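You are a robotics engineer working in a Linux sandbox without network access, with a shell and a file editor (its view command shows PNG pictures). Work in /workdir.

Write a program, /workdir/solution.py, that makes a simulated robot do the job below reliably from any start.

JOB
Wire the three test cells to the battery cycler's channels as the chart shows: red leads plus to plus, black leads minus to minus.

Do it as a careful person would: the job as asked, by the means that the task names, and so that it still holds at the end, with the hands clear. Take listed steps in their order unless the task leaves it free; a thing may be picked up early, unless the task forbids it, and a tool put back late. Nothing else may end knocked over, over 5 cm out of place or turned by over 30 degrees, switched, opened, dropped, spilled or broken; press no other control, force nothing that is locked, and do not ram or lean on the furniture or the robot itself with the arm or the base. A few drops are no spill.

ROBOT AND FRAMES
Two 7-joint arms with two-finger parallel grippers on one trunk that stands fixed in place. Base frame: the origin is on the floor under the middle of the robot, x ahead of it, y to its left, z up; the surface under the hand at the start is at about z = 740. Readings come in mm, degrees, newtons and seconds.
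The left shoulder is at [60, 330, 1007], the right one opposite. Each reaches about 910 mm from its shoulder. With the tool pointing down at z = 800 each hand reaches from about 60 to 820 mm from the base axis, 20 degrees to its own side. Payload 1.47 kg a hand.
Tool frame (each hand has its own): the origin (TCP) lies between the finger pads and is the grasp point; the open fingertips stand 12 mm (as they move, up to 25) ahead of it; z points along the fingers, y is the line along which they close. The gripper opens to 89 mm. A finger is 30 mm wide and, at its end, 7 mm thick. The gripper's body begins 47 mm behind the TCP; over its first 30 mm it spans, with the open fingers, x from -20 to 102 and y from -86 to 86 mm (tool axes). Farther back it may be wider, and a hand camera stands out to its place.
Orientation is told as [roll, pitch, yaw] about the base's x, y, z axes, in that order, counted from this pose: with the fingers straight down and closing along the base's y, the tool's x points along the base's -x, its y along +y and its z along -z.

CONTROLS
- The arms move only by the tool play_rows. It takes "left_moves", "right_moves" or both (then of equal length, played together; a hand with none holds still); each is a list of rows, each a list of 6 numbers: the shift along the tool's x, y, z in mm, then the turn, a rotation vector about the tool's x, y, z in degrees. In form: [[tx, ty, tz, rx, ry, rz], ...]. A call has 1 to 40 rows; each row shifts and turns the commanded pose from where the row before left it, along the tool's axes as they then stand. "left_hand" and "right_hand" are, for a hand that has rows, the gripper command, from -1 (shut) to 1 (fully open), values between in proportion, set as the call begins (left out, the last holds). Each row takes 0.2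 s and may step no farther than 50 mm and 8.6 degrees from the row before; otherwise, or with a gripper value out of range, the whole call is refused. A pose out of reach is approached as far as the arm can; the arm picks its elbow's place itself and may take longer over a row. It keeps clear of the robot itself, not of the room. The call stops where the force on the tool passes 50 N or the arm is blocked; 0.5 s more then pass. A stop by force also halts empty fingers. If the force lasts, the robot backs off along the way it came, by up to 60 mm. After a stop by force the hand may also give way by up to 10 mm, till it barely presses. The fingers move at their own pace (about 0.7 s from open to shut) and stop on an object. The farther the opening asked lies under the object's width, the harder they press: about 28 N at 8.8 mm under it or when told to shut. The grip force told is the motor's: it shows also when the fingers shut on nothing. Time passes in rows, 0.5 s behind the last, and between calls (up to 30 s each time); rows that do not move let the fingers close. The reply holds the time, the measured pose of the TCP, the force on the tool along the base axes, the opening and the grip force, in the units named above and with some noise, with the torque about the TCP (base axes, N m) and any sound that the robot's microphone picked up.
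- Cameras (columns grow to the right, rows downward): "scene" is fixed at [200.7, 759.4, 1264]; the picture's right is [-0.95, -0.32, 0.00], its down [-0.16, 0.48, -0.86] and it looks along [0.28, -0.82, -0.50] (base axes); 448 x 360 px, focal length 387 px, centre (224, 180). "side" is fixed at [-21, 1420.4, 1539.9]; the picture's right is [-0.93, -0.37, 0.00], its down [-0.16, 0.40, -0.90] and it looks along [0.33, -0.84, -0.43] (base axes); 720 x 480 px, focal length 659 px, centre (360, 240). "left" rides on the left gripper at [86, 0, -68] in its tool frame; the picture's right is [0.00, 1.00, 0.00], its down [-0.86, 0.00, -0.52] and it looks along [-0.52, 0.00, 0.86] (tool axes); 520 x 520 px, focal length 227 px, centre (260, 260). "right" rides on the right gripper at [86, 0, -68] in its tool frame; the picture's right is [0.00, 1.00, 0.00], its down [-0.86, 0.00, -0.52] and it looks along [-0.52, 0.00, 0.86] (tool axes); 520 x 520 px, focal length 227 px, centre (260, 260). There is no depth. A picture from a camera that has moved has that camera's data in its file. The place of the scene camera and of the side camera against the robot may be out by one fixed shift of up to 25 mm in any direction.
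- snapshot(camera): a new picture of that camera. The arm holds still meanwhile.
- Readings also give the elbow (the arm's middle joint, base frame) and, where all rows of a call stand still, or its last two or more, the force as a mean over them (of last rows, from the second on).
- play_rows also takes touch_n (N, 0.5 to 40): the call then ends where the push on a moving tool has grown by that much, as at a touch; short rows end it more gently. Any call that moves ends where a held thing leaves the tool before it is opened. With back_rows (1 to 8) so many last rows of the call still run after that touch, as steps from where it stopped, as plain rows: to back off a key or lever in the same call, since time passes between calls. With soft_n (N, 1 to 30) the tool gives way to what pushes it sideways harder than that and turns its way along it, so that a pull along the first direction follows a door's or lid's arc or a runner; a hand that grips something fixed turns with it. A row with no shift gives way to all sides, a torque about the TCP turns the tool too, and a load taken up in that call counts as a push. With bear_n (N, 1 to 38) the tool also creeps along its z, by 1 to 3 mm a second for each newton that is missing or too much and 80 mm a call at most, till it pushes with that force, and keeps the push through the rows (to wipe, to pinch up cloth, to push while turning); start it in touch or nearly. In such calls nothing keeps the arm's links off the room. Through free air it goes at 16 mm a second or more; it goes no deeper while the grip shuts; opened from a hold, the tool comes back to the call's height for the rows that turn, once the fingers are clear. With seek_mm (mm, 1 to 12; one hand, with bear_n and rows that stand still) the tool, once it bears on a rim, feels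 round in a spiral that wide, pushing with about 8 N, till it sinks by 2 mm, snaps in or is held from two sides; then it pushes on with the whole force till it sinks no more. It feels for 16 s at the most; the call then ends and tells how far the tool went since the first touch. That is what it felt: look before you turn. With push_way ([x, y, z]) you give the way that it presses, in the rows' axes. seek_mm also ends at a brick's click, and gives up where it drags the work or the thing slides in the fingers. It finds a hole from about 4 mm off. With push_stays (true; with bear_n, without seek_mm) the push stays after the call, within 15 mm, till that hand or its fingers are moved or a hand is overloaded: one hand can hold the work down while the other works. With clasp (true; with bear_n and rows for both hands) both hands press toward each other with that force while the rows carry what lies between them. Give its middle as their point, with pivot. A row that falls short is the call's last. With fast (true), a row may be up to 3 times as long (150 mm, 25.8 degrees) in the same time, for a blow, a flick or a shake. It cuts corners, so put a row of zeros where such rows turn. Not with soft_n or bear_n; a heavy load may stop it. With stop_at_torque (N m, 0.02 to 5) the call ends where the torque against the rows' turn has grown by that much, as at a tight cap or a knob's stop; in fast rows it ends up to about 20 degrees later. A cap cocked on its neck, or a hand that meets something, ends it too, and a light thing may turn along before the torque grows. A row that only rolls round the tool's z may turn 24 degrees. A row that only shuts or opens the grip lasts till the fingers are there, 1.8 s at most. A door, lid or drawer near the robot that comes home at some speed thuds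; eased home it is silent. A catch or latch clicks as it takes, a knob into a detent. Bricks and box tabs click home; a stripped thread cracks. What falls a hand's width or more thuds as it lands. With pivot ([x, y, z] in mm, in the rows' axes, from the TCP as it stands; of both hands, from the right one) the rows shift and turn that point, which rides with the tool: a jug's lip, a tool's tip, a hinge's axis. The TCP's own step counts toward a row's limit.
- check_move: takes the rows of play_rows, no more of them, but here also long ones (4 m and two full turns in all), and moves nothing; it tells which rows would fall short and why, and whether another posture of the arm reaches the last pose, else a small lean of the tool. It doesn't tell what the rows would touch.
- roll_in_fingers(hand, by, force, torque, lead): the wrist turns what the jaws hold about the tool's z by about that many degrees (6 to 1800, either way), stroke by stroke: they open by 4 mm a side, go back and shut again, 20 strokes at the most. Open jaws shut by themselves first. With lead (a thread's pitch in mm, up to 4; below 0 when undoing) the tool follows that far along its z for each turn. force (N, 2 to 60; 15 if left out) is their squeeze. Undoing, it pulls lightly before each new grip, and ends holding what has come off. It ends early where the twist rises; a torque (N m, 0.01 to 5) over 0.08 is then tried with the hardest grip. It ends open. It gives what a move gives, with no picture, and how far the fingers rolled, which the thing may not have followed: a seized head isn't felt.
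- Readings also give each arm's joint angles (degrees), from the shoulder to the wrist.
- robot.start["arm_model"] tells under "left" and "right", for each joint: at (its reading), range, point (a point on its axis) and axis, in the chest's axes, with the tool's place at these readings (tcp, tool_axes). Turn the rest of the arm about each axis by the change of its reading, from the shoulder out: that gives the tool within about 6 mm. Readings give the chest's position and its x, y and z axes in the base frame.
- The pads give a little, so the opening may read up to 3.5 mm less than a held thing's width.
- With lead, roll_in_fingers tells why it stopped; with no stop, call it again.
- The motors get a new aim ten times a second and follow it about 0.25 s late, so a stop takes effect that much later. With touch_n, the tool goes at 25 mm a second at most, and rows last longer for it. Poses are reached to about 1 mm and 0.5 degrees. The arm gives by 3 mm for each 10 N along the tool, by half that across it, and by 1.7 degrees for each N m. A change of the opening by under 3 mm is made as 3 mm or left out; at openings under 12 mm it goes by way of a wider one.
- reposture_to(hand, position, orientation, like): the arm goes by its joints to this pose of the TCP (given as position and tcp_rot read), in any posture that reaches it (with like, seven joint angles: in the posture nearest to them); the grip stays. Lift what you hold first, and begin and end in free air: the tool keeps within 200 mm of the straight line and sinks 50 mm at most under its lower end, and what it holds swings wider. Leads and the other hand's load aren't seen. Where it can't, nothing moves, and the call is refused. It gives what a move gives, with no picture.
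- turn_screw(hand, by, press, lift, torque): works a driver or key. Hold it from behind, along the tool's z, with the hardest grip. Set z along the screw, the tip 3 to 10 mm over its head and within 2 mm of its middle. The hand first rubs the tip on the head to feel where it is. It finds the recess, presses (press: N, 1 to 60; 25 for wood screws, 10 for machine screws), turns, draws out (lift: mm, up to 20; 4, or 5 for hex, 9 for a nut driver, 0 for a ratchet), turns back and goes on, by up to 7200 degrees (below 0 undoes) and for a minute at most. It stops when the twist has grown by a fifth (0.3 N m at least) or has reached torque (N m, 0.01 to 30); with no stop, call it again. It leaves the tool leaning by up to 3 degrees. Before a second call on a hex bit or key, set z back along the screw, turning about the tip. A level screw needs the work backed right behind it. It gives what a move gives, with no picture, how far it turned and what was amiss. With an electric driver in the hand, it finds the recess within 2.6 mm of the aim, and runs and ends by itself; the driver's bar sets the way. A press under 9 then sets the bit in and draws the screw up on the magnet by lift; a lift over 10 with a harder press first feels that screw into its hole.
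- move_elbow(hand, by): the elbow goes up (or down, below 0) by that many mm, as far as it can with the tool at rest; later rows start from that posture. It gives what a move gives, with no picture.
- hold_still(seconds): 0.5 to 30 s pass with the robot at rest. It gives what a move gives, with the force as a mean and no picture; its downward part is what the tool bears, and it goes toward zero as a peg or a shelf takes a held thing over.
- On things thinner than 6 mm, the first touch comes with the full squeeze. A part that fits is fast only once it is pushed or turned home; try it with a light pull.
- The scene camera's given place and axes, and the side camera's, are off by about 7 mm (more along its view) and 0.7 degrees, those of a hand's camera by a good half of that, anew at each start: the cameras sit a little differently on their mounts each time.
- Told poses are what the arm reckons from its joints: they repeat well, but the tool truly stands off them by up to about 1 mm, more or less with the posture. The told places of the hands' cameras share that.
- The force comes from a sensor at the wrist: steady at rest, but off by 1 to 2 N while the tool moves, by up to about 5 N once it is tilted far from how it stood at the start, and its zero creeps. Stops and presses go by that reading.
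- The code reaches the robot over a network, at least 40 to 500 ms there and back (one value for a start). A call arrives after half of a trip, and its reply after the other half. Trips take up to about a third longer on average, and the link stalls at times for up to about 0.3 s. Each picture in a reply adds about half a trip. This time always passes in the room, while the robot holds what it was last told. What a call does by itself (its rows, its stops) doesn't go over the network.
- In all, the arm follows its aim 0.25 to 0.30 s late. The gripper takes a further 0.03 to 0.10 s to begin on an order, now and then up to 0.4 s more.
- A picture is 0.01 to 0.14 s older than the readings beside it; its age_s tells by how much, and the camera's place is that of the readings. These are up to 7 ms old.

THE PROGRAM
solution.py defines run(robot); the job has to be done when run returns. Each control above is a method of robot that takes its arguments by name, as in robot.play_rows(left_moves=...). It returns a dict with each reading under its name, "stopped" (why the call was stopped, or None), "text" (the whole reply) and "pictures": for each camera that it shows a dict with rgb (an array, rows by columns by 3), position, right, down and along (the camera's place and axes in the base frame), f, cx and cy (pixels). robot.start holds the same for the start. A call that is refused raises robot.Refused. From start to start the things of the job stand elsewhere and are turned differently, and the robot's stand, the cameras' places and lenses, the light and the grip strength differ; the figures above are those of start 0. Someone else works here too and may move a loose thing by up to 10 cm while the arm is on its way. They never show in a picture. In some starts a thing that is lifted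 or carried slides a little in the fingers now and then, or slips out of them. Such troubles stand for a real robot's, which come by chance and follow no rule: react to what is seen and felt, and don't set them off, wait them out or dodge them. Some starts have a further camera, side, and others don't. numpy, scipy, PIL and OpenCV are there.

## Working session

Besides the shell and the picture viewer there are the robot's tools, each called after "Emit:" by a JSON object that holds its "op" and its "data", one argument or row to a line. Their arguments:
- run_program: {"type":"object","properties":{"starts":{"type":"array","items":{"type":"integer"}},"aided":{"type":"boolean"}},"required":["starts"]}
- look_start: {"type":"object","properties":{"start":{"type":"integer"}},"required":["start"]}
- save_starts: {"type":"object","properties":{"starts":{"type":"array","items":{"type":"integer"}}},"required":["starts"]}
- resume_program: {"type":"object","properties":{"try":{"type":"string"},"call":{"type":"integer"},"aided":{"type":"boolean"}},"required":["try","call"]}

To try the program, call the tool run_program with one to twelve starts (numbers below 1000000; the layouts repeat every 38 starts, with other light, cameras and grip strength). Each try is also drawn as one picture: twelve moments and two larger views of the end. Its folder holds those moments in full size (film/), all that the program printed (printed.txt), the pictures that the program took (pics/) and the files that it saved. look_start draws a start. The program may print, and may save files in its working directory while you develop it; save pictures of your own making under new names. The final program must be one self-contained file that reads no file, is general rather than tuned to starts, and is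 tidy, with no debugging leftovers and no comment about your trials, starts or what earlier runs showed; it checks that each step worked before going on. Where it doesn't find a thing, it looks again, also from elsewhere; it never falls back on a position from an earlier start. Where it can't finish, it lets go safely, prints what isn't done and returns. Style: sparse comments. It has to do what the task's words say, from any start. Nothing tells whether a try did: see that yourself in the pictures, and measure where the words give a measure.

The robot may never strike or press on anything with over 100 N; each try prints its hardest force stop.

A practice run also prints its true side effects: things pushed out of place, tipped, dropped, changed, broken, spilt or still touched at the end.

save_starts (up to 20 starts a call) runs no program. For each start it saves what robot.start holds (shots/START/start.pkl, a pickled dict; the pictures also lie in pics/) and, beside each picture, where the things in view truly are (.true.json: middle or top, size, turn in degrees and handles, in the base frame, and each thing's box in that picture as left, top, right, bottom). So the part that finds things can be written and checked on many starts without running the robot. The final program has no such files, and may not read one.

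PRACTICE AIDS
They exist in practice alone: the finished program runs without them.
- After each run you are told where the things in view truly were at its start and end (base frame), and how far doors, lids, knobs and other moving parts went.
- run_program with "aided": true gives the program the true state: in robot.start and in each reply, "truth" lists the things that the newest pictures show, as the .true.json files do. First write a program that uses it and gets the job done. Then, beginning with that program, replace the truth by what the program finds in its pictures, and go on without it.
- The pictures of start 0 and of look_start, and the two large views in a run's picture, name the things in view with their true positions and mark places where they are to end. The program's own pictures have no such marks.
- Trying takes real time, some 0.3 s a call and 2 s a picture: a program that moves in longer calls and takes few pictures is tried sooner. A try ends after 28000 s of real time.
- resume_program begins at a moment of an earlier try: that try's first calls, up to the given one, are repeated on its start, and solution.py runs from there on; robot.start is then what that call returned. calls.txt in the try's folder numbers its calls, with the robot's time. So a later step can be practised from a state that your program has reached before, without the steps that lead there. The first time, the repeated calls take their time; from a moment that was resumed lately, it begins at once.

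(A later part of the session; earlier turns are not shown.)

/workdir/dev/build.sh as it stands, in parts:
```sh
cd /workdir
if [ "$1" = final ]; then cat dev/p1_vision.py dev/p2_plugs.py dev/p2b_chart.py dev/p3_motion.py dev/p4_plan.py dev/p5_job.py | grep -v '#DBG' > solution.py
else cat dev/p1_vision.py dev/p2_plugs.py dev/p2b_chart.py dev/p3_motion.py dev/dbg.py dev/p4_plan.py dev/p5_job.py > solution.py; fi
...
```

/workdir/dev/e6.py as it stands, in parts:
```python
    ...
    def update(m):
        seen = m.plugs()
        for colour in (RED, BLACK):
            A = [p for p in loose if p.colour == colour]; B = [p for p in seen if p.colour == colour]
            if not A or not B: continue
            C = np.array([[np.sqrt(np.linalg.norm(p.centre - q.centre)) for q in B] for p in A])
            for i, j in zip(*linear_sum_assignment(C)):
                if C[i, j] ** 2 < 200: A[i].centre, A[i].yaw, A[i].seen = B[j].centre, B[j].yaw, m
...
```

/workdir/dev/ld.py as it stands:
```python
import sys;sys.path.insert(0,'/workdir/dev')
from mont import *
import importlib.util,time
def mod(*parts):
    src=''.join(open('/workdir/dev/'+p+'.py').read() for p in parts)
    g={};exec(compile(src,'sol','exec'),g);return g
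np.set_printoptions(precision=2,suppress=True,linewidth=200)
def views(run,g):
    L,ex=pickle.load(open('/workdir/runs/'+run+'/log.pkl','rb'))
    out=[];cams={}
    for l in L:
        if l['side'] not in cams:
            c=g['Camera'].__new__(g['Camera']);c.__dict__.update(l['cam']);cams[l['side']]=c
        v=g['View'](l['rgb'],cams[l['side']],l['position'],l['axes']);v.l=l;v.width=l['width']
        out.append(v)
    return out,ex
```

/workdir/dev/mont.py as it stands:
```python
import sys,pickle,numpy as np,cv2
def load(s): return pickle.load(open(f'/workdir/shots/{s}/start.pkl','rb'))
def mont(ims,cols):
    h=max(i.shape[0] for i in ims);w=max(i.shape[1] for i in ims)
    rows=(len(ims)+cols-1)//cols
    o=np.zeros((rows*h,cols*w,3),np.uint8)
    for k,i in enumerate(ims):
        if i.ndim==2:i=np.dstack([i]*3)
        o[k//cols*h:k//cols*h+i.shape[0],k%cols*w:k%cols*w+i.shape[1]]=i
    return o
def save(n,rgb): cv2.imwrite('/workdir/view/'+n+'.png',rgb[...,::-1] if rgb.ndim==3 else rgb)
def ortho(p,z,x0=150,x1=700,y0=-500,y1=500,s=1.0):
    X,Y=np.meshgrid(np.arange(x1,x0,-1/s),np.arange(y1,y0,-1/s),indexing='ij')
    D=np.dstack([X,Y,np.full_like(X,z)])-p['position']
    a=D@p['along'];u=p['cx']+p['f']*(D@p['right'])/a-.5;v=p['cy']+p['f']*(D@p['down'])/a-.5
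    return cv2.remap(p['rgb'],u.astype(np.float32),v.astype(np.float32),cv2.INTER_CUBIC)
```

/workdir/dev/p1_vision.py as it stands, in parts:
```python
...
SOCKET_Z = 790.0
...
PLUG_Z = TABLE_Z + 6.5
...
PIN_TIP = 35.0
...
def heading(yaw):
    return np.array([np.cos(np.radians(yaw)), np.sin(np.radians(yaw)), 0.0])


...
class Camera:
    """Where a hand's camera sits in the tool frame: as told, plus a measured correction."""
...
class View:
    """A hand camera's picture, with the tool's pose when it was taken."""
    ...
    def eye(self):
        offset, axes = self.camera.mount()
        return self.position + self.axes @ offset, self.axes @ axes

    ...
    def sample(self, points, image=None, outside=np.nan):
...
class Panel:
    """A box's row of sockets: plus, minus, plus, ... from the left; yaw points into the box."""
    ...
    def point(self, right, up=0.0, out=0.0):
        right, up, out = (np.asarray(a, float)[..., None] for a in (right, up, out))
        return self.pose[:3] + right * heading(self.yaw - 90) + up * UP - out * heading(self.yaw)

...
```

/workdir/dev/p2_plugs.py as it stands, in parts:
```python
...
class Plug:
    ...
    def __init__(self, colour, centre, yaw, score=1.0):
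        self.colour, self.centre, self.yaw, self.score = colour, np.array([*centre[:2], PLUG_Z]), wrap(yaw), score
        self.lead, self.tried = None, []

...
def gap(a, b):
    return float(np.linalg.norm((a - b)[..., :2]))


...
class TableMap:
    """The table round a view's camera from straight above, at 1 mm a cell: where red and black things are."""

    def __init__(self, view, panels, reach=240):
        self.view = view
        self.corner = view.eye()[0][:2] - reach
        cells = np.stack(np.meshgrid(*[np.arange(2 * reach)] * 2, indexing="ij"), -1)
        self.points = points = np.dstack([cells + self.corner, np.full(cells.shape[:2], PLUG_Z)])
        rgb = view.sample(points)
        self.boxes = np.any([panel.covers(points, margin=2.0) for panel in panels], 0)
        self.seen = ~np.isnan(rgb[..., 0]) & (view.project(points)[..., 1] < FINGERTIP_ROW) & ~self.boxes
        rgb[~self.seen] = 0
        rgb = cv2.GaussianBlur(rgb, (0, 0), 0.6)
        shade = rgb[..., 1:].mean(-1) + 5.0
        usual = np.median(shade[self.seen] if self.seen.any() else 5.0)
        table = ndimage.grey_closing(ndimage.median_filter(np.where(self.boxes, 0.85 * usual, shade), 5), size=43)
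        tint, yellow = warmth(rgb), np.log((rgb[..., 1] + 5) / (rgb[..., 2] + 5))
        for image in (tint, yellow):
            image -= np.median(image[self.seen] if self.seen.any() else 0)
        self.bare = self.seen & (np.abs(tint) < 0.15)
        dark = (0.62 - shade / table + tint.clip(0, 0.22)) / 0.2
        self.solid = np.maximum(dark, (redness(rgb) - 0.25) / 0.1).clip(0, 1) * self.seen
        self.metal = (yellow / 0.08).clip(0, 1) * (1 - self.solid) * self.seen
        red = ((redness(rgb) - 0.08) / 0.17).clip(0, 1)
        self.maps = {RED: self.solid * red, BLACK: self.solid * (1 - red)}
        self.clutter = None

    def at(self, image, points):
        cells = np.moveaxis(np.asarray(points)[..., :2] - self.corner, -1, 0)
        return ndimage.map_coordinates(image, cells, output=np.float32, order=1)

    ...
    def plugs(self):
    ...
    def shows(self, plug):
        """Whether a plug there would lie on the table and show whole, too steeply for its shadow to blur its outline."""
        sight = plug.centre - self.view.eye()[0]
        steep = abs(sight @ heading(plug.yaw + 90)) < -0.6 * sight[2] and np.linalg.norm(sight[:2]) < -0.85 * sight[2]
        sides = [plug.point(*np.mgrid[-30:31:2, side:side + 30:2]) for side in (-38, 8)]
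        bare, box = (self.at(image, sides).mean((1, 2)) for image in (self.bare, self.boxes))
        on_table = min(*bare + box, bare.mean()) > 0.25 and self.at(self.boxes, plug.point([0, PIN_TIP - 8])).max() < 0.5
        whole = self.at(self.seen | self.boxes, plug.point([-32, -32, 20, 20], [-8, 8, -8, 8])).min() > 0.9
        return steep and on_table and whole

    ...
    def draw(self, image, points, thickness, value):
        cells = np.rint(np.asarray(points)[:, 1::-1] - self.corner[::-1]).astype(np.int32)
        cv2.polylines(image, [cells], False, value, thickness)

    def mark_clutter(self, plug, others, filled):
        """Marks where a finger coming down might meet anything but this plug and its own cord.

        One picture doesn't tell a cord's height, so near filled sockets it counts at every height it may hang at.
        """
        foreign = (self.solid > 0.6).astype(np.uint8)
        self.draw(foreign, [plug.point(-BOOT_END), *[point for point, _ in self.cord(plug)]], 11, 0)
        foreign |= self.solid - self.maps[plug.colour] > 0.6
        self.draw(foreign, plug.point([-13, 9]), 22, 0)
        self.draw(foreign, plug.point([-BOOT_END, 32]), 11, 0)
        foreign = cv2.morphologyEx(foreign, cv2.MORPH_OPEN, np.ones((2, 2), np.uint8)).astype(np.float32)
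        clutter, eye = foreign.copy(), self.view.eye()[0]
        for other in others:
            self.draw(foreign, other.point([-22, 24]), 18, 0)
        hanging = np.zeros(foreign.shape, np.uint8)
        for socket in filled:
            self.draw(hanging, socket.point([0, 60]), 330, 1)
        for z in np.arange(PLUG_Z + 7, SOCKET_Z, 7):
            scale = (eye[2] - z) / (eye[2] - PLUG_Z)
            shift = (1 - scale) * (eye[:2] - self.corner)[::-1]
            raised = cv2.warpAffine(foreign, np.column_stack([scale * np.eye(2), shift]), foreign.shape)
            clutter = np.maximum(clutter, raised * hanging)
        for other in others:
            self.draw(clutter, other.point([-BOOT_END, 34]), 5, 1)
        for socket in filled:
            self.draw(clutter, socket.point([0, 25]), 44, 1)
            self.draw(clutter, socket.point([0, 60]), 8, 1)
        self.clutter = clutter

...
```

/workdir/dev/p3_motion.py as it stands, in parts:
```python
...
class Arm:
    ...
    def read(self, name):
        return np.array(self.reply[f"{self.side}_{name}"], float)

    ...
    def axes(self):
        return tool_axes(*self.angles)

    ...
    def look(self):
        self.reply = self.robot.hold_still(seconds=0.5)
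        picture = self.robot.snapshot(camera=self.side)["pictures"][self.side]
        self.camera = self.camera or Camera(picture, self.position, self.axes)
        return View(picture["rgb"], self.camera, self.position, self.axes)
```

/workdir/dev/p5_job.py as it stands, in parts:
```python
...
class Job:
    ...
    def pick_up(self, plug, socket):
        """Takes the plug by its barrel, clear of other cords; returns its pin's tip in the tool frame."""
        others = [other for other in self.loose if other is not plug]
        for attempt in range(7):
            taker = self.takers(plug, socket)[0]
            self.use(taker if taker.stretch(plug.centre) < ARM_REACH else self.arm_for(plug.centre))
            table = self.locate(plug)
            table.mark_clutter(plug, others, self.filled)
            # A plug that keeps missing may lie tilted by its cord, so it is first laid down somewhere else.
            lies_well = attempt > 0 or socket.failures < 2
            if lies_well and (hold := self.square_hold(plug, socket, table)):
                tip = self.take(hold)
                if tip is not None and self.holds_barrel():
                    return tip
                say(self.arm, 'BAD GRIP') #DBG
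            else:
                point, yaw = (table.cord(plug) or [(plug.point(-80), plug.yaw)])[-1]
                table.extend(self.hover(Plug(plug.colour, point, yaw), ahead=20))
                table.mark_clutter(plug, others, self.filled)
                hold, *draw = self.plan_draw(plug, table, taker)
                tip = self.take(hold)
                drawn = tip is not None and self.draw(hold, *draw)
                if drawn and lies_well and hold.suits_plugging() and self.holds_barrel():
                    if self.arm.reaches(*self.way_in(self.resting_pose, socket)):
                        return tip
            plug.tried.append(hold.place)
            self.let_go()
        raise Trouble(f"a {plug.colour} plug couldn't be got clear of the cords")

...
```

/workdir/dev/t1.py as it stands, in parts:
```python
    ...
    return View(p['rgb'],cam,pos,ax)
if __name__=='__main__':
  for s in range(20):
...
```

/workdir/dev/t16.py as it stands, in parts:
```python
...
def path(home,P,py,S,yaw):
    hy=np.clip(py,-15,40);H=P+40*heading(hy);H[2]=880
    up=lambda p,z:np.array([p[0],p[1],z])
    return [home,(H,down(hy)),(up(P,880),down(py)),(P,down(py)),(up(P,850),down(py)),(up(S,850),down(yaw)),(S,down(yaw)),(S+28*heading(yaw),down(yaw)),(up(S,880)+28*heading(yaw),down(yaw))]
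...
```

View /workdir/view/a.png

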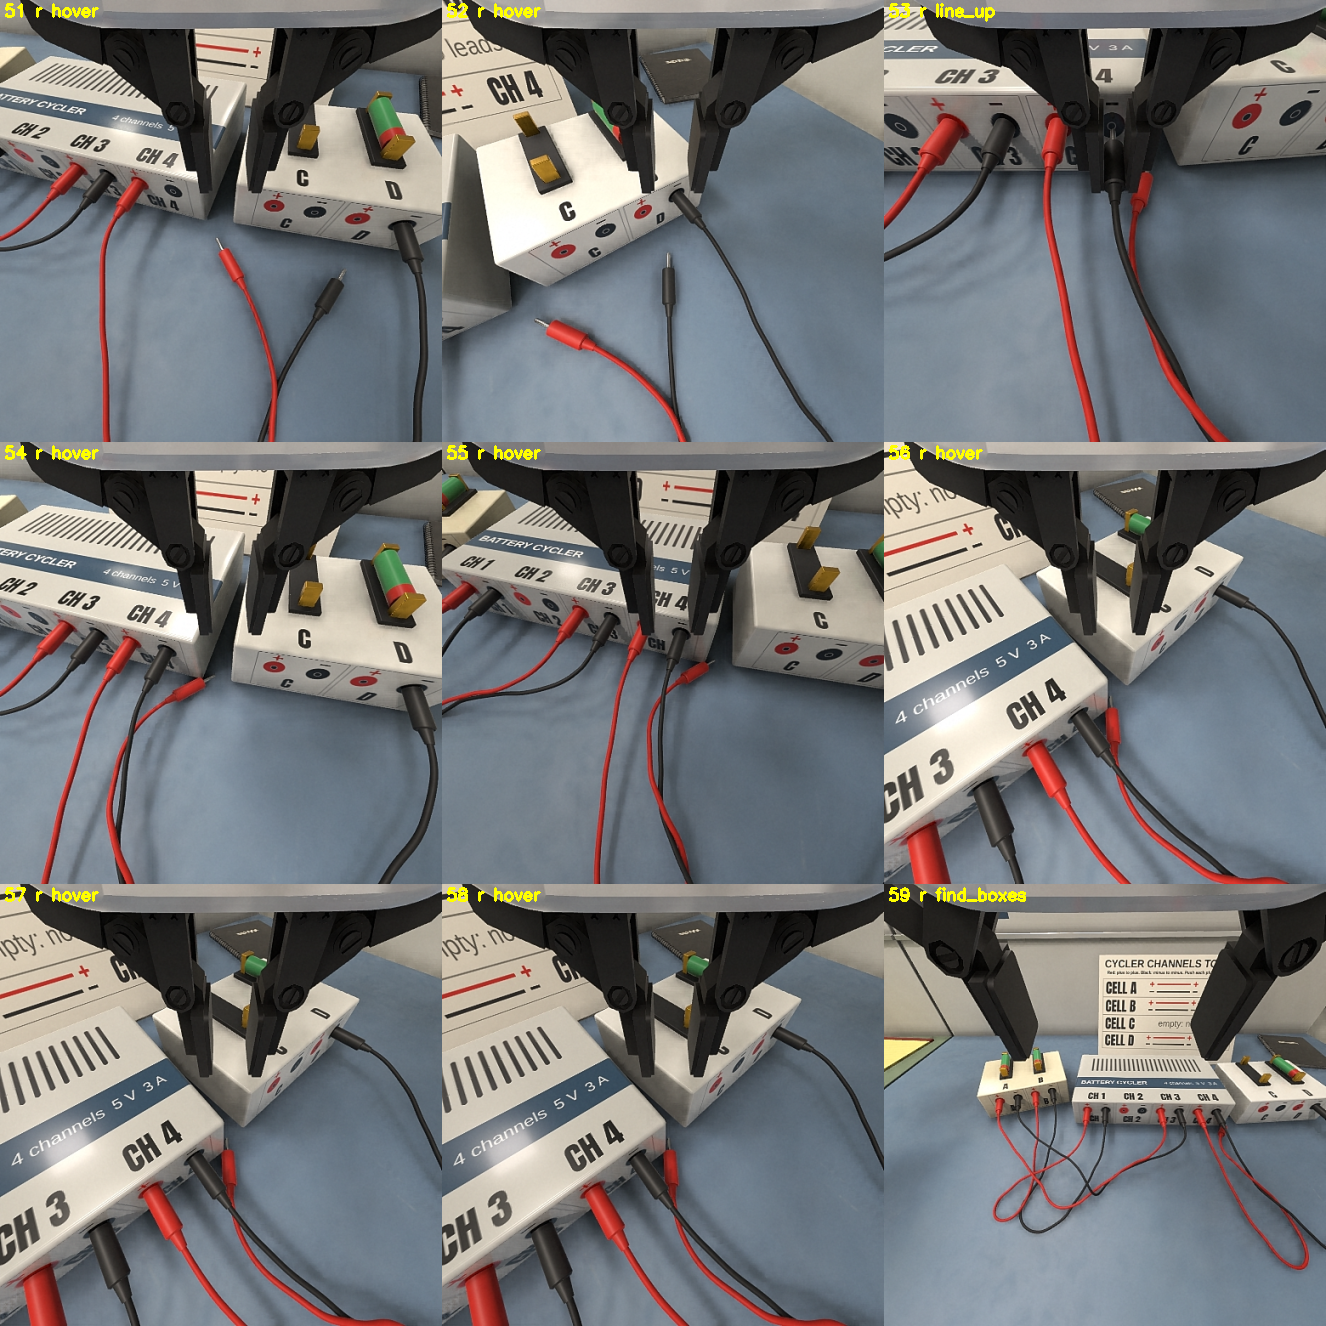

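```bash
cd /workdir; cat > dev/t37.py <<'E'
from ld import *
g=mod('p1_vision','p2_plugs','p2b_chart','p3_motion','p4_plan');globals().update({k:v for k,v in g.items() if k not in('mod','views')})
run=sys.argv[1];idx=[int(a) for a in sys.argv[2:]]
V,ex=views(run,g)
panels=[Panel(c,p) for c,p in zip((4,8,4),ex)]
ims=[]
for i in idx:
    v=V[i];t=TableMap(v,panels)
    T=[x for x in v.l['truth'] if 'banana' in x['name'] and x['centre'][2]<780]
    print(i,[(x['name'][:3],x['centre'],x.get('turn')) for x in T])
    old=TableMap.shows
    TableMap.shows=lambda s,p:True
    P=t.plugs();TableMap.shows=old
    for p in P:
        sight=p.centre-v.eye()[0]
        steep=(abs(sight@heading(p.yaw+90))/-sight[2],np.linalg.norm(sight[:2])/-sight[2])
        sides=[p.point(*np.mgrid[-30:31:2,s:s+30:2]) for s in(-38,8)]
        bare,box=(t.at(im,sides).mean((1,2)) for im in(t.bare,t.boxes))
        print('   ',p.colour,p.centre,round(p.yaw),round(p.score,2),t.shows(p),'steep',np.round(steep,2),'bare',bare,'box',box,t.at(t.boxes,p.point([0,27])),t.at(t.seen|t.boxes,p.point([-32,-32,20,20],[-8,8,-8,8])))
    rgb=np.nan_to_num(v.sample(t.points));rgb[t.boxes]*=0.6
    m=np.dstack([t.maps['red']*255,t.metal*255,t.maps['black']*255])
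    ims+=[cv2.resize(x[140:400,110:370][::-1,::-1].clip(0,255).astype(np.uint8),None,fx=1.3,fy=1.3) for x in(rgb,m)]
save('a',mont(ims,4))
E
cd dev; python3 t37.py 024_start25 54 55 56 57
```

```text
54 [('red', [545.0, -247.0, 749.0], None)]
    black [ 596.06 -481.99  746.5 ] 7 0.65 False steep [1.   1.13] bare [0.07 0.13] box [0.  0.8] [0. 0.] [0.27 1.   1.   1.  ]
    red [ 543.06 -243.49  746.5 ] -45 0.64 False steep [0.47 0.47] bare [1.   0.31] box [0.  0.6] [0.   0.54] [1. 1. 1. 1.]
    black [ 542.5  -101.29  746.5 ] -6 0.49 False steep [1.05 1.08] bare [0.75 0.69] box [0.21 0.25] [0. 1.] [1. 1. 1. 1.]
    black [ 605.83 -270.72  746.5 ] -5 0.49 False steep [0.21 0.71] bare [0.03 0.  ] box [0.97 1.  ] [0. 0.] [1. 1. 1. 1.]
    red [ 540.93 -147.29  746.5 ] 5 0.47 False steep [0.75 0.86] bare [0.67 0.79] box [0.28 0.18] [0. 1.] [1. 1. 1. 1.]
    black [ 538.83 -199.63  746.5 ] -5 0.43 False steep [0.54 0.62] bare [0.52 0.71] box [0.22 0.25] [0. 1.] [1. 1. 1. 1.]
55 [('red', [545.0, -247.0, 749.0], None)]
    red [ 541.79 -242.69  746.5 ] -44 0.6 False steep [0.36 0.55] bare [1.  0.3] box [0.   0.57] [0. 1.] [1. 1. 1. 1.]
    red [ 539.76 -165.98  746.5 ] 1 0.45 False steep [0.36 0.66] bare [0.74 0.78] box [0.25 0.21] [0. 1.] [1. 1. 1. 1.]
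56 [('red', [545.0, -247.0, 749.0], None)]
    red [ 541.2  -243.53  746.5 ] -37 0.6 False steep [0.04 0.22] bare [1.   0.25] box [0.   0.51] [0. 1.] [1. 1. 1. 1.]
    red [ 539.44 -174.08  746.5 ] 0 0.54 False steep [0.19 0.23] bare [0.73 0.75] box [0.25 0.22] [0. 1.] [1. 1. 1. 1.]
    black [ 540.81 -128.13  746.5 ] -8 0.5 False steep [0.44 0.45] bare [0.77 0.55] box [0.18 0.25] [0. 1.] [1.   0.86 1.   1.  ]
57 [('red', [545.0, -247.0, 749.0], None)]
    red [ 541.08 -242.89  746.5 ] -36 0.61 False steep [0.05 0.22] bare [1.   0.26] box [0.  0.5] [0. 1.] [1. 1. 1. 1.]
    red [ 539.2  -173.97  746.5 ] 0 0.54 False steep [0.19 0.23] bare [0.74 0.76] box [0.25 0.21] [0. 1.] [1. 1. 1. 1.]
```

View /workdir/view/a.png

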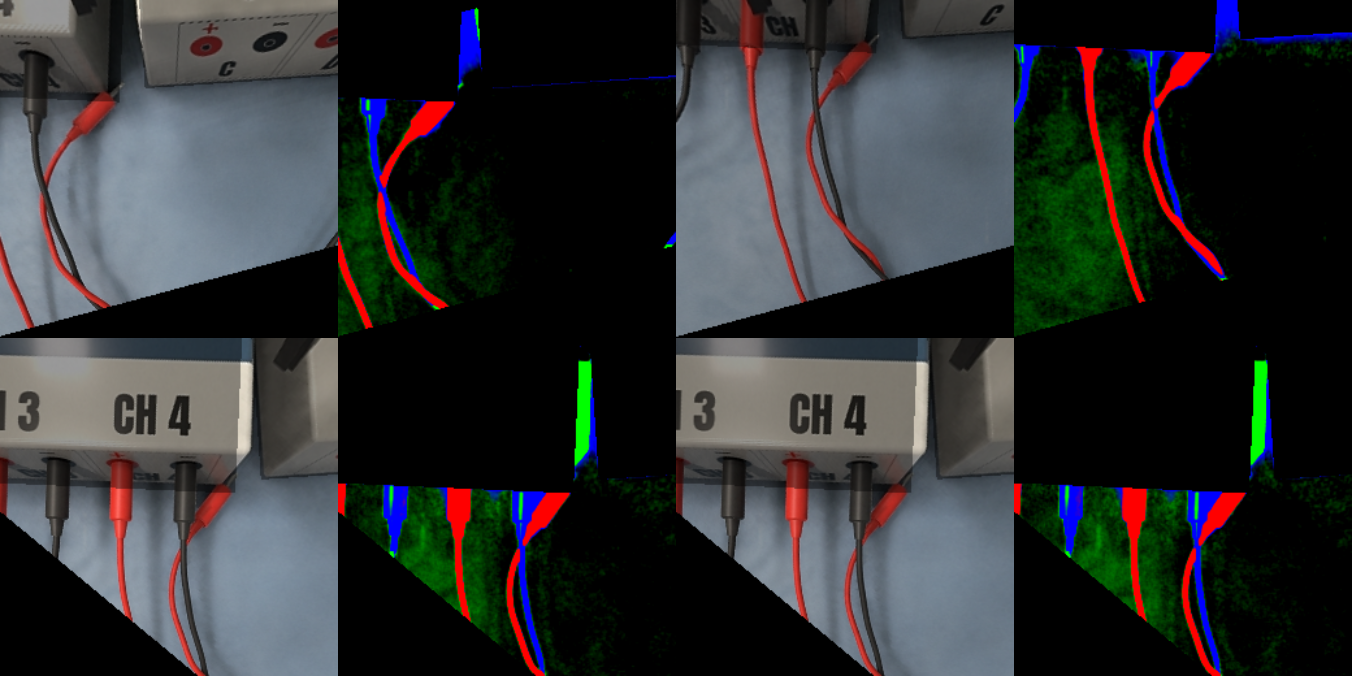

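```bash
cd /workdir; cat > dev/pm.py <<'E'
import sys,glob;sys.path.insert(0,'/workdir/dev')
from mont import *
# pm.py run cols scale from to step : montage of a run's own pictures
run,cols,sc,a,b=sys.argv[1],int(sys.argv[2]),float(sys.argv[3]),int(sys.argv[4]),int(sys.argv[5])
st=int(sys.argv[6]) if len(sys.argv)>6 else 1
F=sorted(f for f in glob.glob(f'/workdir/runs/{run}/pics/*.png') if not f.split('/')[-1].startswith('000'))
print(len(F))
ims=[]
for i in list(range(len(F)))[a:b or None:st]:
    im=cv2.resize(cv2.imread(F[i])[::-1,::-1,::-1],None,fx=sc,fy=sc,interpolation=cv2.INTER_AREA)
    cv2.putText(im,f"{i} {F[i].split('/')[-1][:-4]}",(4,16),0,.55,(255,255,0),2);ims.append(im)
save('a',mont(ims,cols))
E
python3 dev/pm.py 023_start26 3 0.85 -6 0; cp view/a.png view/b.png; python3 dev/pm.py 023_start27 6 0.42 24 96 2
```

```text
79
91
```

View /workdir/view/b.png

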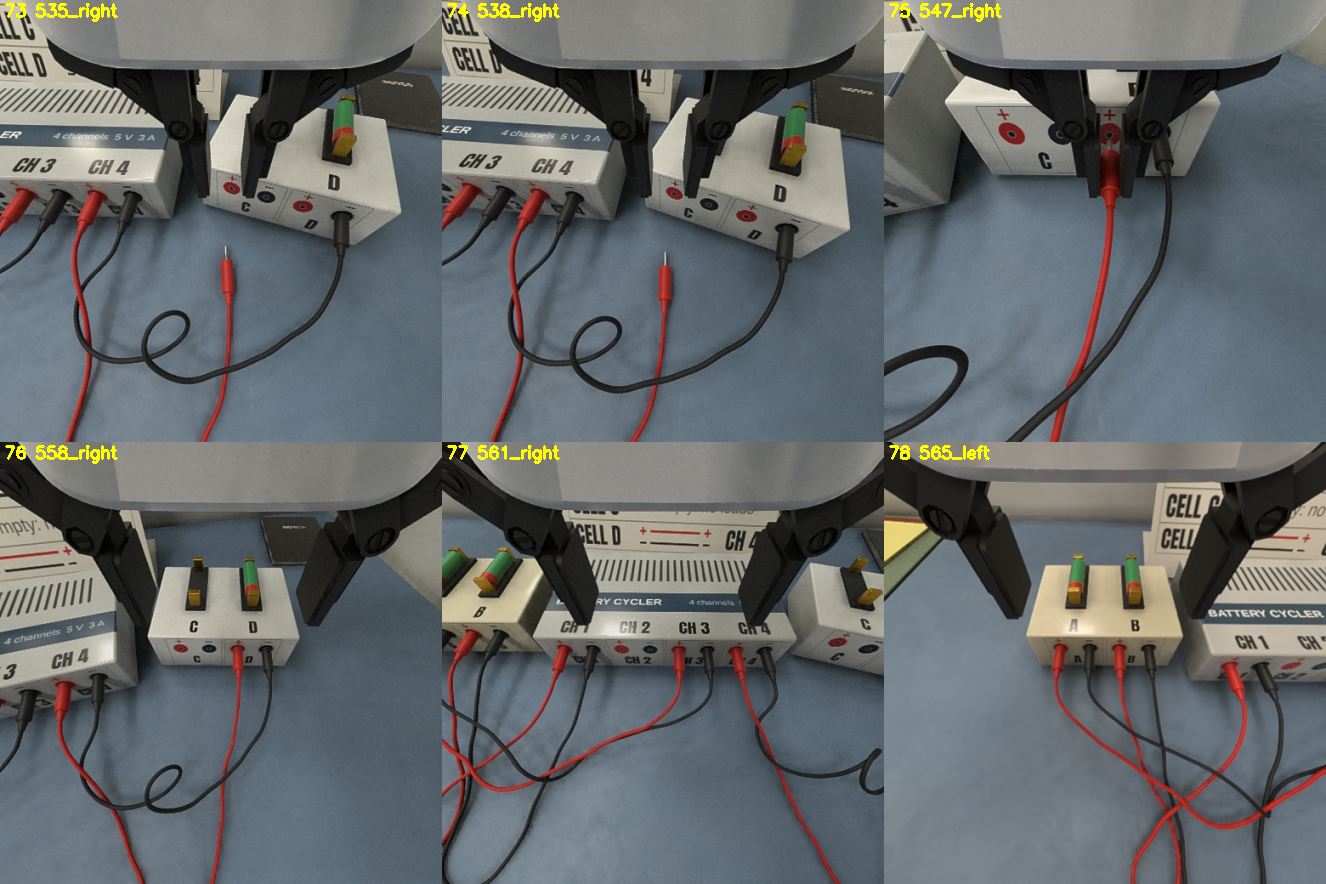

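View /workdir/view/a.png

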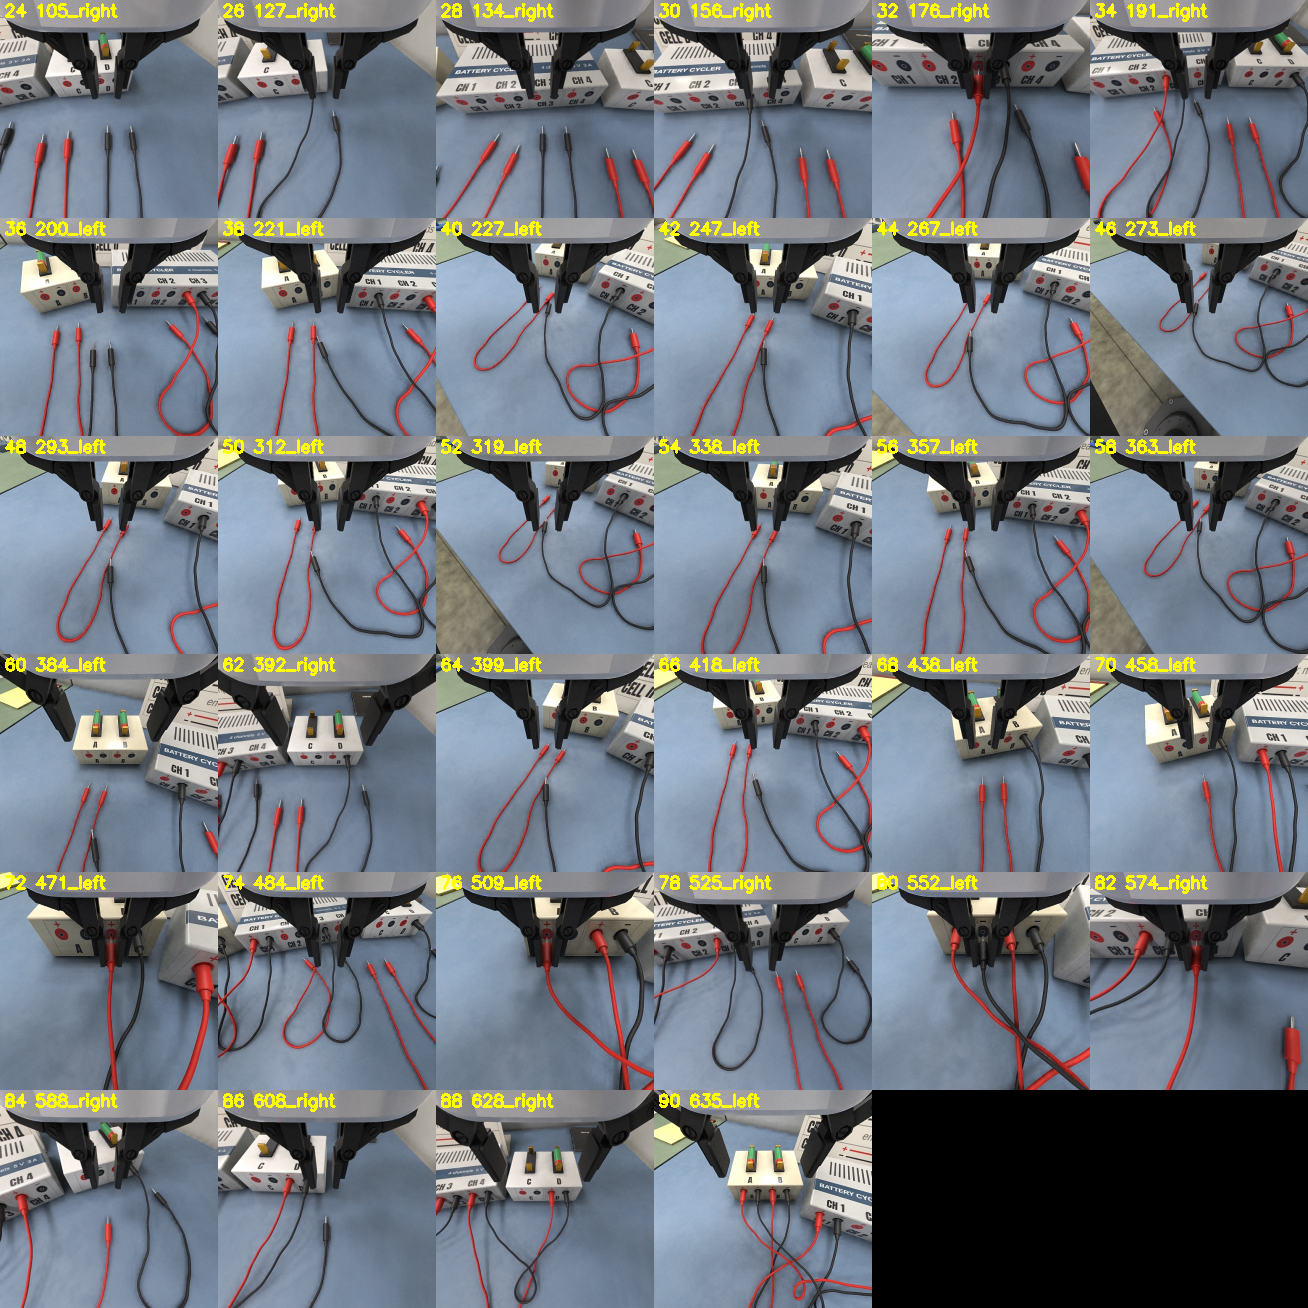

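```bash
cd /workdir; cat > dev/t38.py <<'E'
from ld import *
import glob,json
g=mod('p1_vision','p2_plugs','p2b_chart','p3_motion','p4_plan');globals().update({k:v for k,v in g.items() if k not in('mod','views')})
def own_views(run,ref):
    L,ex=pickle.load(open('/workdir/runs/'+ref+'/log.pkl','rb'))
    cams={}
    for l in L:
        c=Camera.__new__(Camera);c.__dict__.update(l['cam']);cams[l['side']]=c
    F=sorted((f for f in glob.glob(f'/workdir/runs/{run}/pics/*.png') if not f.split('/')[-1].startswith('000')),key=lambda f:int(f.split('/')[-1].split('_')[0]))
    def get(i):
        f=F[i];j=json.load(open(f[:-4]+'.json'));c=cams[f[:-4].split('_')[-1]]
        ax=Rotation.from_matrix(np.column_stack([j['right'],j['down'],j['along']])).as_matrix()@c.axes.T
        return View(cv2.imread(f)[...,::-1],c,np.array(j['position'])-ax@c.offset,ax)
    return get,ex
if __name__=='__main__':
    get,ex=own_views(sys.argv[1],sys.argv[2]);x,y=map(float,sys.argv[3:5]);ims=[]
    for i in map(int,sys.argv[5:]):
        v=get(i);xs,ys=np.meshgrid(np.arange(x+130,x-130,-1.),np.arange(y+110,y-110,-1.),indexing='ij')
        im=np.nan_to_num(v.sample(np.dstack([xs,ys,np.full_like(xs,746.5)]))).clip(0,255).astype(np.uint8)
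        cv2.putText(im,str(i),(4,16),0,.55,(255,255,0),2);cv2.drawMarker(im,(110,130),(255,255,0),0,8);ims.append(im)
    save('a',mont(ims,6))
E
cd dev; cat ../runs/023_start27/pics/221_left.json | tr -d ' \n' | cut -c1-300; echo; python3 t38.py 023_start27 024_start27 520 210 38 39 41 42 44 45 47 48 50 51 53 54 56 57 63 64 66 67; sed -n 195,262p ../runs/023_start27/calls.txt | cut -c1-110 | head -70
```

```text
{"position":[508.7,206.8,949.3],"right":[-0.0863,0.9962,-0.0061],"down":[0.8522,0.077,0.5175],"along":[0.516,0.0394,-0.8557],"f":226.6,"cx":260.0,"cy":260.0,"age_s":0.042}

195 307.3 s play_rows
196 310.4 s play_rows
197 312.0 s play_rows
198 313.2 s play_rows
199 314.3 s play_rows
200 318.9 s play_rows
201 319.9 s play_rows
202 321.7 s play_rows
203 322.9 s play_rows
204 328.1 s play_rows
205 329.6 s play_rows
206 331.9 s play_rows
207 333.1 s hold_still
208 333.4 s snapshot
209 334.9 s play_rows
210 336.1 s hold_still
211 336.4 s snapshot
212 338.4 s play_rows
213 339.7 s hold_still
214 340.0 s snapshot
215 341.4 s check_move
216 343.2 s play_rows
217 346.4 s play_rows
218 348.0 s play_rows
219 349.2 s play_rows
220 350.2 s play_rows
221 355.0 s play_rows
222 356.0 s play_rows
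223 357.6 s play_rows
224 358.8 s play_rows
225 364.1 s play_rows
226 365.5 s play_rows
227 366.9 s play_rows
228 368.2 s hold_still
229 368.4 s snapshot
230 370.0 s play_rows
231 371.2 s hold_still
232 371.5 s snapshot
233 373.5 s play_rows
234 374.8 s hold_still
235 375.0 s snapshot
236 376.5 s check_move
237 378.3 s play_rows
238 381.4 s play_rows
239 383.3 s play_rows
240 384.5 s play_rows
241 385.5 s play_rows
242 387.8 s play_rows
243 388.8 s play_rows
244 390.6 s play_rows
245 391.7 s play_rows
246 396.9 s play_rows
247 398.5 s play_rows
248 399.5 s play_rows
249 400.8 s hold_still
250 401.0 s snapshot
251 402.7 s play_rows
252 403.9 s hold_still
253 404.2 s snapshot
254 406.1 s play_rows
255 407.4 s hold_still
256 407.6 s snapshot
257 409.1 s check_move
258 411.1 s play_rows
259 414.3 s play_rows
260 415.8 s play_rows
261 417.2 s play_rows
262 418.3 s play_rows
```

View /workdir/view/a.png

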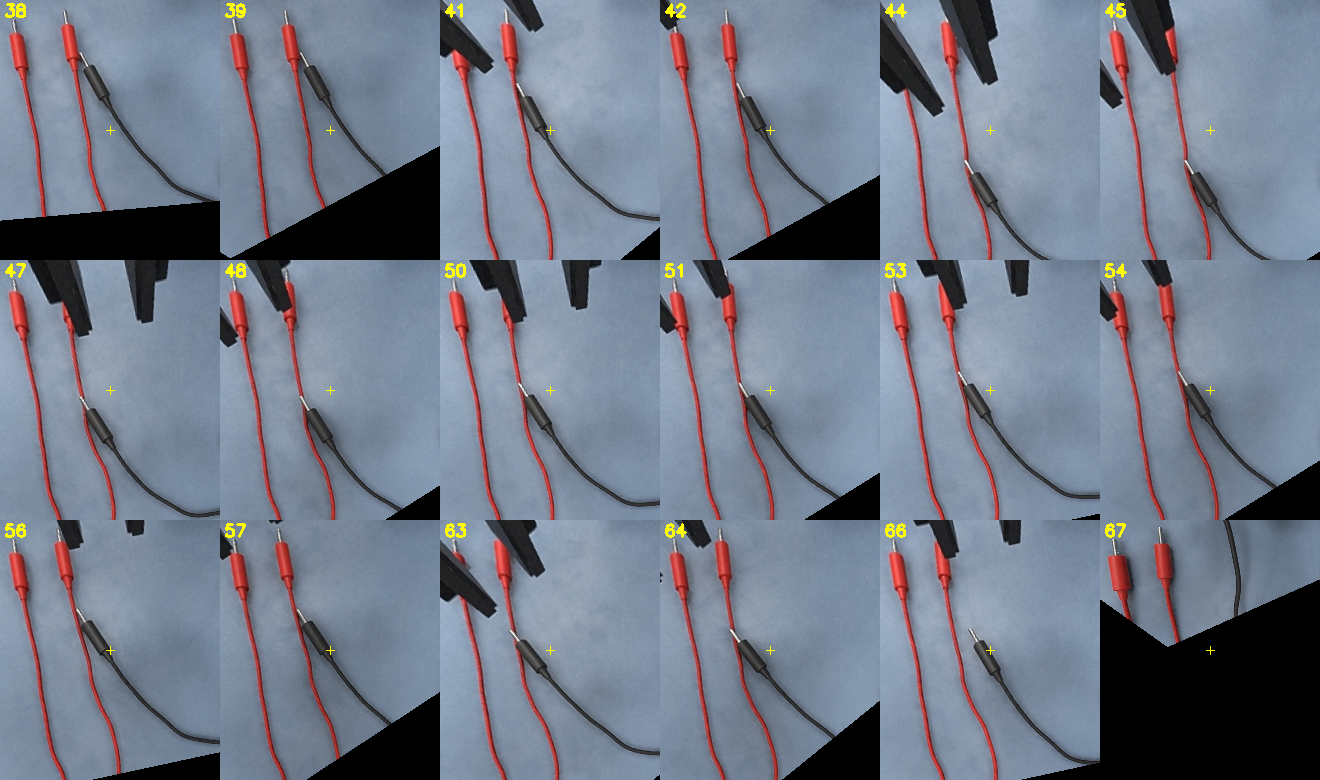

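```bash
cd /workdir; cat dev/t29.py; echo ------; cat dev/t25.py; ls runs | tail -30 | tr '\n' ' '; grep -n "TableMap(" dev/p[1-5]*.py; du -sh runs; df -h /workdir | tail -1
```

```text
from ld import *
import glob,os
g2=mod('p1_vision','p2_plugs')
TM=g2['TableMap']; wrap=g2['wrap']
part=int(sys.argv[1]); pat=sys.argv[2]
runs=sorted(glob.glob('/workdir/runs/%s_*'%pat))[part::2]
A,B=np.meshgrid(np.arange(-40,41.),np.arange(-14,15.),indexing='ij')
D=[];n=0
for r in runs:
  run=r.split('/')[-1]
  V,ex=views(run,g2);P=[g2['Panel'](n_,p) for n_,p in zip((4,8,4),ex)]
  for i,v in enumerate(V):
    if v.l['tag'] not in('hover','search'): continue
    t=TM(v,P);n+=1
    T=[x for x in v.l['truth'] if 'banana' in x['name'] and x['centre'][2]<775]
    hit=set()
    for p in t.plugs():
        lab=0;err=None
        for k,x in enumerate(T):
            if not x['name'].startswith(p.colour): continue
            c=np.array(x['centre']); e=v.eye()[0]; c=e+(c-e)*(746.5-e[2])/(c[2]-e[2])
            d=np.linalg.norm(p.point(4)-c); dy=wrap(2*(x['yaw']+90-p.yaw))/2
            if d<7 and abs(dy)<12: lab=1; hit.add(k); err=((c-p.centre)@g2['heading'](p.yaw),(c-p.centre)@g2['heading'](p.yaw+90),dy)
            elif d<20 and lab==0: lab=2
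        if lab==0 and p.colour=='black' and len(v.l['truth'])>=16 and p.centre[1]<ex[1][1]-100 and p.score>.6: lab=-1
        D.append(dict(run=run,i=i,colour=p.colour,c=p.centre,yaw=p.yaw,score=p.score,rough=0,lab=lab,err=err,rgb=np.nan_to_num(v.sample(p.point(A,B))).astype(np.float16)))
    for k,x in enumerate(T):
        if k not in hit:
            ps=[g2['Plug'](x['name'].split()[0],np.array(x['centre']),x['yaw']+90+f) for f in (0,180)]
            if all(t.shows(p) for p in ps): print('MISS',run,i,x['name'][0],x['centre'],x['yaw']+90,x['tilt'],flush=True)
pickle.dump(D,open(f'/tmp/new{part}.pkl','wb'));print(n,len(D))
------
from ld import *
D=pickle.load(open('/tmp/new0.pkl','rb'))+pickle.load(open('/tmp/new1.pkl','rb'))
K=float(sys.argv[1])
for d in D: d['s']=d['score']-K*d['rough']
for col in('red','black'):
    for lab in(1,0,2):
        s=np.array([d['s'] for d in D if d['colour']==col and d['lab']==lab])
        print(col,lab,len(s),np.histogram(s,[-9,.3,.35,.4,.45,.5,.55,.6,.7,.8,1.1])[0])
E=np.array([d['err'] for d in D if d['lab']==1]);print(np.percentile(E,[1,10,50,90,99],axis=0).T)
def tile(d):
    im=cv2.resize(d['rgb'].astype(np.float32).clip(0,255).astype(np.uint8)[::-1,::-1],None,fx=2,fy=2,interpolation=cv2.INTER_CUBIC)
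    cv2.putText(im,'%d %d'%(100*d['score'],100*d['rough']),(0,10),0,.4,(255,255,0),1);return im
def uniq(L):
    o=[]
    for d in L:
        if not any(e['run']==d['run'] and np.linalg.norm(e['c']-d['c'])<6 for e in o): o.append(d)
    return o
pos=uniq(sorted([d for d in D if d['lab']==1],key=lambda d:d['s']))[:28]
neg=uniq(sorted([d for d in D if d['lab']==0],key=lambda d:-d['s']))[:28]
nr=uniq(sorted([d for d in D if d['lab']==2],key=lambda d:-d['s']))[:28]
save('a',mont([tile(d) for d in pos+neg+nr],28))
021_start15 021_start3 021_start40 021_start46 021_start9 022_start76 022_start77 022_start79 022_start81 022_start85 022_start87 022_start88 022_start89 022_start90 022_start91 022_start92 022_start95 023_start20 023_start21 023_start22 023_start23 023_start24 023_start25 023_start26 023_start27 023_start28 023_start29 024_start25 024_start26 024_start27 dev/p5_job.py:83:        return TableMap(arm.look(), self.panels)
8.7G	runs
/dev/vda        252G   11G   71G  14% /
```

```bash
cd /workdir; cp dev/p2_plugs.py dev/p2_v1.bak; cp dev/p5_job.py dev/p5_v1.bak; python3 - <<'E'
def sub(path, old, new):
    s=open(path).read(); assert s.count(old)==1,(path,old,s.count(old)); open(path,'w').write(s.replace(old,new))
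P='dev/p2_plugs.py'
sub(P,'''    def __init__(self, view, panels, reach=240):
        self.view = view
        self.corner = view.eye()[0][:2] - reach
''','''    def __init__(self, view, panels, filled, reach=240):
        self.view, self.filled, eye = view, filled, view.eye()[0]
        self.corner = eye[:2] - reach
''')
sub(P,'''        self.clutter = None
''','''        self.clutter, self.taken = None, self.boxes.astype(np.uint8)
        for socket in filled:
            self.draw(self.taken, eye + (socket.point([0, 45]) - eye) * (eye[2] - PLUG_Z) / (eye[2] - SOCKET_Z), 14, 1)
''')
sub(P,"self.at(self.boxes, plug.point([0, PIN_TIP - 8])).max() < 0.5","self.at(self.taken, plug.point([-4, 4])).min() < 0.5")
sub(P,"def mark_clutter(self, plug, others, filled):","def mark_clutter(self, plug, others):")
s=open(P).read(); i=s.index('def mark_clutter'); s=s[:i]+s[i:].replace('for socket in filled:','for socket in self.filled:'); open(P,'w').write(s)
J='dev/p5_job.py'
s=open(J).read().replace('mark_clutter(plug, others, self.filled)','mark_clutter(plug, others)').replace('TableMap(arm.look(), self.panels)','TableMap(arm.look(), self.panels, self.filled)'); open(J,'w').write(s)
E
cat >> dev/ld.py <<'E'
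def filled_at(run,g,panels):
    """picture index -> filled sockets, from the notes"""
    out={};filled=[];cur=None;pushed=False
    for l in open('/workdir/runs/'+run+'/notes.txt'):
        if l.startswith('====='):
            w=l.split('->')[1].split();pole=int(w[2]=='-')
            if w[0]=='CH': cur=g['Socket'](panels[1],2*(int(w[1])-1)+pole,' '.join(w[:3]))
            else: h,p=divmod('ABCD'.index(w[1]),2);cur=g['Socket'](panels[2*h],2*p+pole,' '.join(w[:3]))
            pushed=False
        elif l.startswith('push') and 'snap' in l or l.startswith('in ') and 'snap' in l: pushed=True
        elif l.startswith('[pic'):
            if pushed: filled=filled+[cur];pushed=False
            out[int(l.split()[1])]=filled
    return out
E
sed -i "s/g2=mod('p1_vision','p2_plugs')/g2=mod('p1_vision','p2_plugs','p2b_chart','p3_motion','p4_plan')/; s/t=TM(v,P);/t=TM(v,P,F[i]);/; s/^  for i,v in enumerate(V):/  F=filled_at(run,g2,P)\n  for i,v in enumerate(V):/" dev/t29.py
sed -i "s/t=TableMap(v,panels)/t=TableMap(v,panels,filled_at(run,g,panels)[i])/" dev/t37.py
cd dev; nproc; (python3 t29.py 0 022 > /tmp/o0 & python3 t29.py 1 022 > /tmp/o1; wait); cat /tmp/o0 /tmp/o1; python3 t25.py 0; python3 t37.py 024_start25 54 55 56 57 | cut -c1-70;  python3 t25.py 0 >/dev/null
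```

```text
2
MISS 022_start90 61 b [515.0, -42.0, 747.0] 67.0 90
MISS 022_start90 62 b [515.0, -42.0, 747.0] 67.0 90
MISS 022_start92 54 r [523.0, -164.0, 747.0] -83.0 90
174 321
163 311
red 1 347 [  0   0   0   0   0   0   0   4   5 338]
red 0 22 [ 0  0  0  5 13  4  0  0  0  0]
red 2 0 [0 0 0 0 0 0 0 0 0 0]
black 1 188 [  0   0   0   0   0   0   2   8  11 167]
black 0 4 [0 0 0 1 1 0 2 0 0 0]
black 2 0 [0 0 0 0 0 0 0 0 0 0]
[[ 0.88  1.98  2.94  3.89  4.93]
 [-1.22 -0.65  0.06  0.71  1.28]
 [-3.15 -1.53 -0.33  0.6   1.69]]
54 [('red', [545.0, -247.0, 749.0], None)]
    black [ 596.06 -481.99  746.5 ] 7 0.65 False steep [1.   1.13] bar
    red [ 543.06 -243.49  746.5 ] -45 0.64 True steep [0.47 0.47] bare
    black [ 542.5  -101.29  746.5 ] -6 0.49 False steep [1.05 1.08] ba
    black [ 605.83 -270.72  746.5 ] -5 0.49 False steep [0.21 0.71] ba
    red [ 540.93 -147.29  746.5 ] 5 0.47 False steep [0.75 0.86] bare 
    black [ 538.83 -199.63  746.5 ] -5 0.43 True steep [0.54 0.62] bar
55 [('red', [545.0, -247.0, 749.0], None)]
    red [ 541.79 -242.69  746.5 ] -44 0.6 True steep [0.36 0.55] bare 
    red [ 539.76 -165.98  746.5 ] 1 0.45 False steep [0.36 0.66] bare 
56 [('red', [545.0, -247.0, 749.0], None)]
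    red [ 541.2  -243.53  746.5 ] -37 0.6 True steep [0.04 0.22] bare 
    red [ 539.44 -174.08  746.5 ] 0 0.54 False steep [0.19 0.23] bare 
    black [ 540.81 -128.13  746.5 ] -8 0.5 False steep [0.44 0.45] bar
57 [('red', [545.0, -247.0, 749.0], None)]
    red [ 541.08 -242.89  746.5 ] -36 0.61 True steep [0.05 0.22] bare
    red [ 539.2  -173.97  746.5 ] 0 0.54 False steep [0.19 0.23] bare 
```

View /workdir/view/a.png

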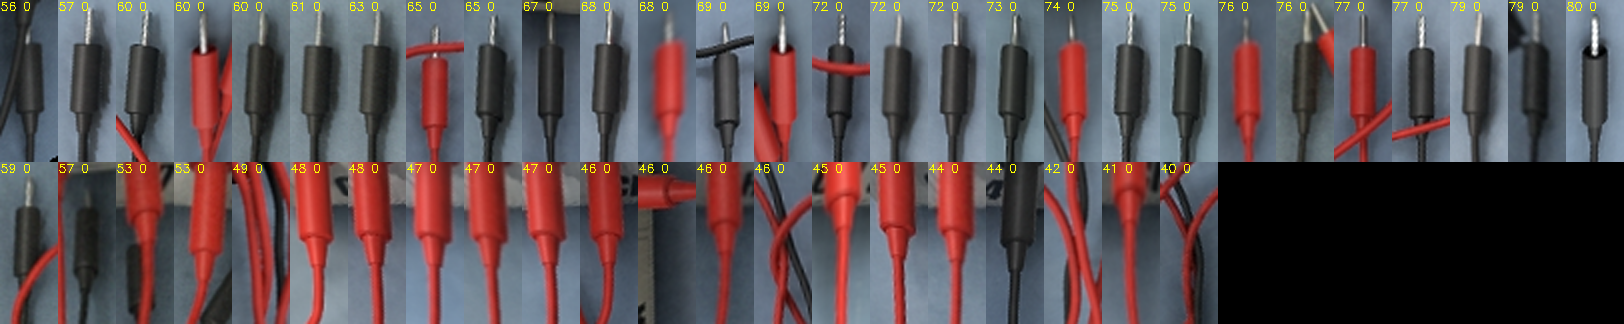

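```bash
cd /workdir/dev; cat > t39.py <<'E'
from ld import *
g=mod('p1_vision','p2_plugs','p2b_chart','p3_motion','p4_plan');globals().update({k:v for k,v in g.items() if k not in('mod','views')})
D=pickle.load(open('/tmp/new0.pkl','rb'))+pickle.load(open('/tmp/new1.pkl','rb'))
D=[d for d in D if d['lab']==0]
for run in sorted({d['run'] for d in D}):
    V,ex=views(run,g);P=[Panel(c,p) for c,p in zip((4,8,4),ex)];F=filled_at(run,g,P)
    for d in D:
        if d['run']!=run: continue
        e=V[d['i']].eye()[0];q=e+(d['c']-e)*(790-e[2])/(746.5-e[2])
        s=min(F[len(V)-1],key=lambda s:gap(s.point(25),q));o=q-s.point()
        print(run,len(F[len(V)-1]),d['i'],d['colour'],round(d['score'],2),s.name,s in F[d['i']],round(-o@heading(s.panel.yaw)),round(o@heading(s.panel.yaw+90)),round(d['yaw']))
E
python3 t39.py
```

```text
022_start76 7 43 red 0.47 cell B - True 53 -102 0
022_start76 7 56 red 0.48 cell D - True 35 38 0
022_start79 7 57 red 0.53 cell D - True 43 38 -10
022_start79 7 59 black 0.57 cell D - True 61 27 -11
022_start79 7 60 red 0.51 cell D - True 31 36 -10
022_start79 7 62 red 0.52 cell D - True 32 38 -7
022_start79 7 64 red 0.53 cell D - True 30 39 -1
022_start79 7 66 black 0.6 CH 4 - False 104 -70 -2
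022_start85 7 46 red 0.46 CH 3 + True 49 1 2
022_start85 7 56 red 0.45 cell D - True 37 38 1
022_start87 7 45 red 0.47 CH 1 - True 35 37 -5
022_start87 7 47 red 0.49 CH 1 - True 34 37 -4
022_start87 7 61 red 0.47 cell D - True 35 36 -7
022_start88 7 44 red 0.41 CH 1 + True 50 -1 2
022_start88 7 60 red 0.48 cell D - True 35 37 -4
022_start89 7 54 red 0.49 CH 1 - True 95 -32 95
022_start89 7 55 red 0.42 CH 3 + True 81 25 -86
022_start90 7 51 black 0.47 cell A - False 31 -18 -90
022_start90 7 54 red 0.47 CH 1 - True 35 37 2
022_start90 7 55 red 0.43 CH 1 - True 149 81 24
022_start90 7 58 red 0.46 CH 1 - True 150 77 34
022_start90 7 59 red 0.46 CH 1 - True 147 78 34
022_start90 7 63 black 0.45 CH 4 + True 34 -37 9
022_start91 7 49 red 0.4 cell B - True 185 -50 11
022_start92 7 46 red 0.46 CH 1 - True 38 37 -5
022_start95 7 58 red 0.47 cell D - True 36 37 -4
```

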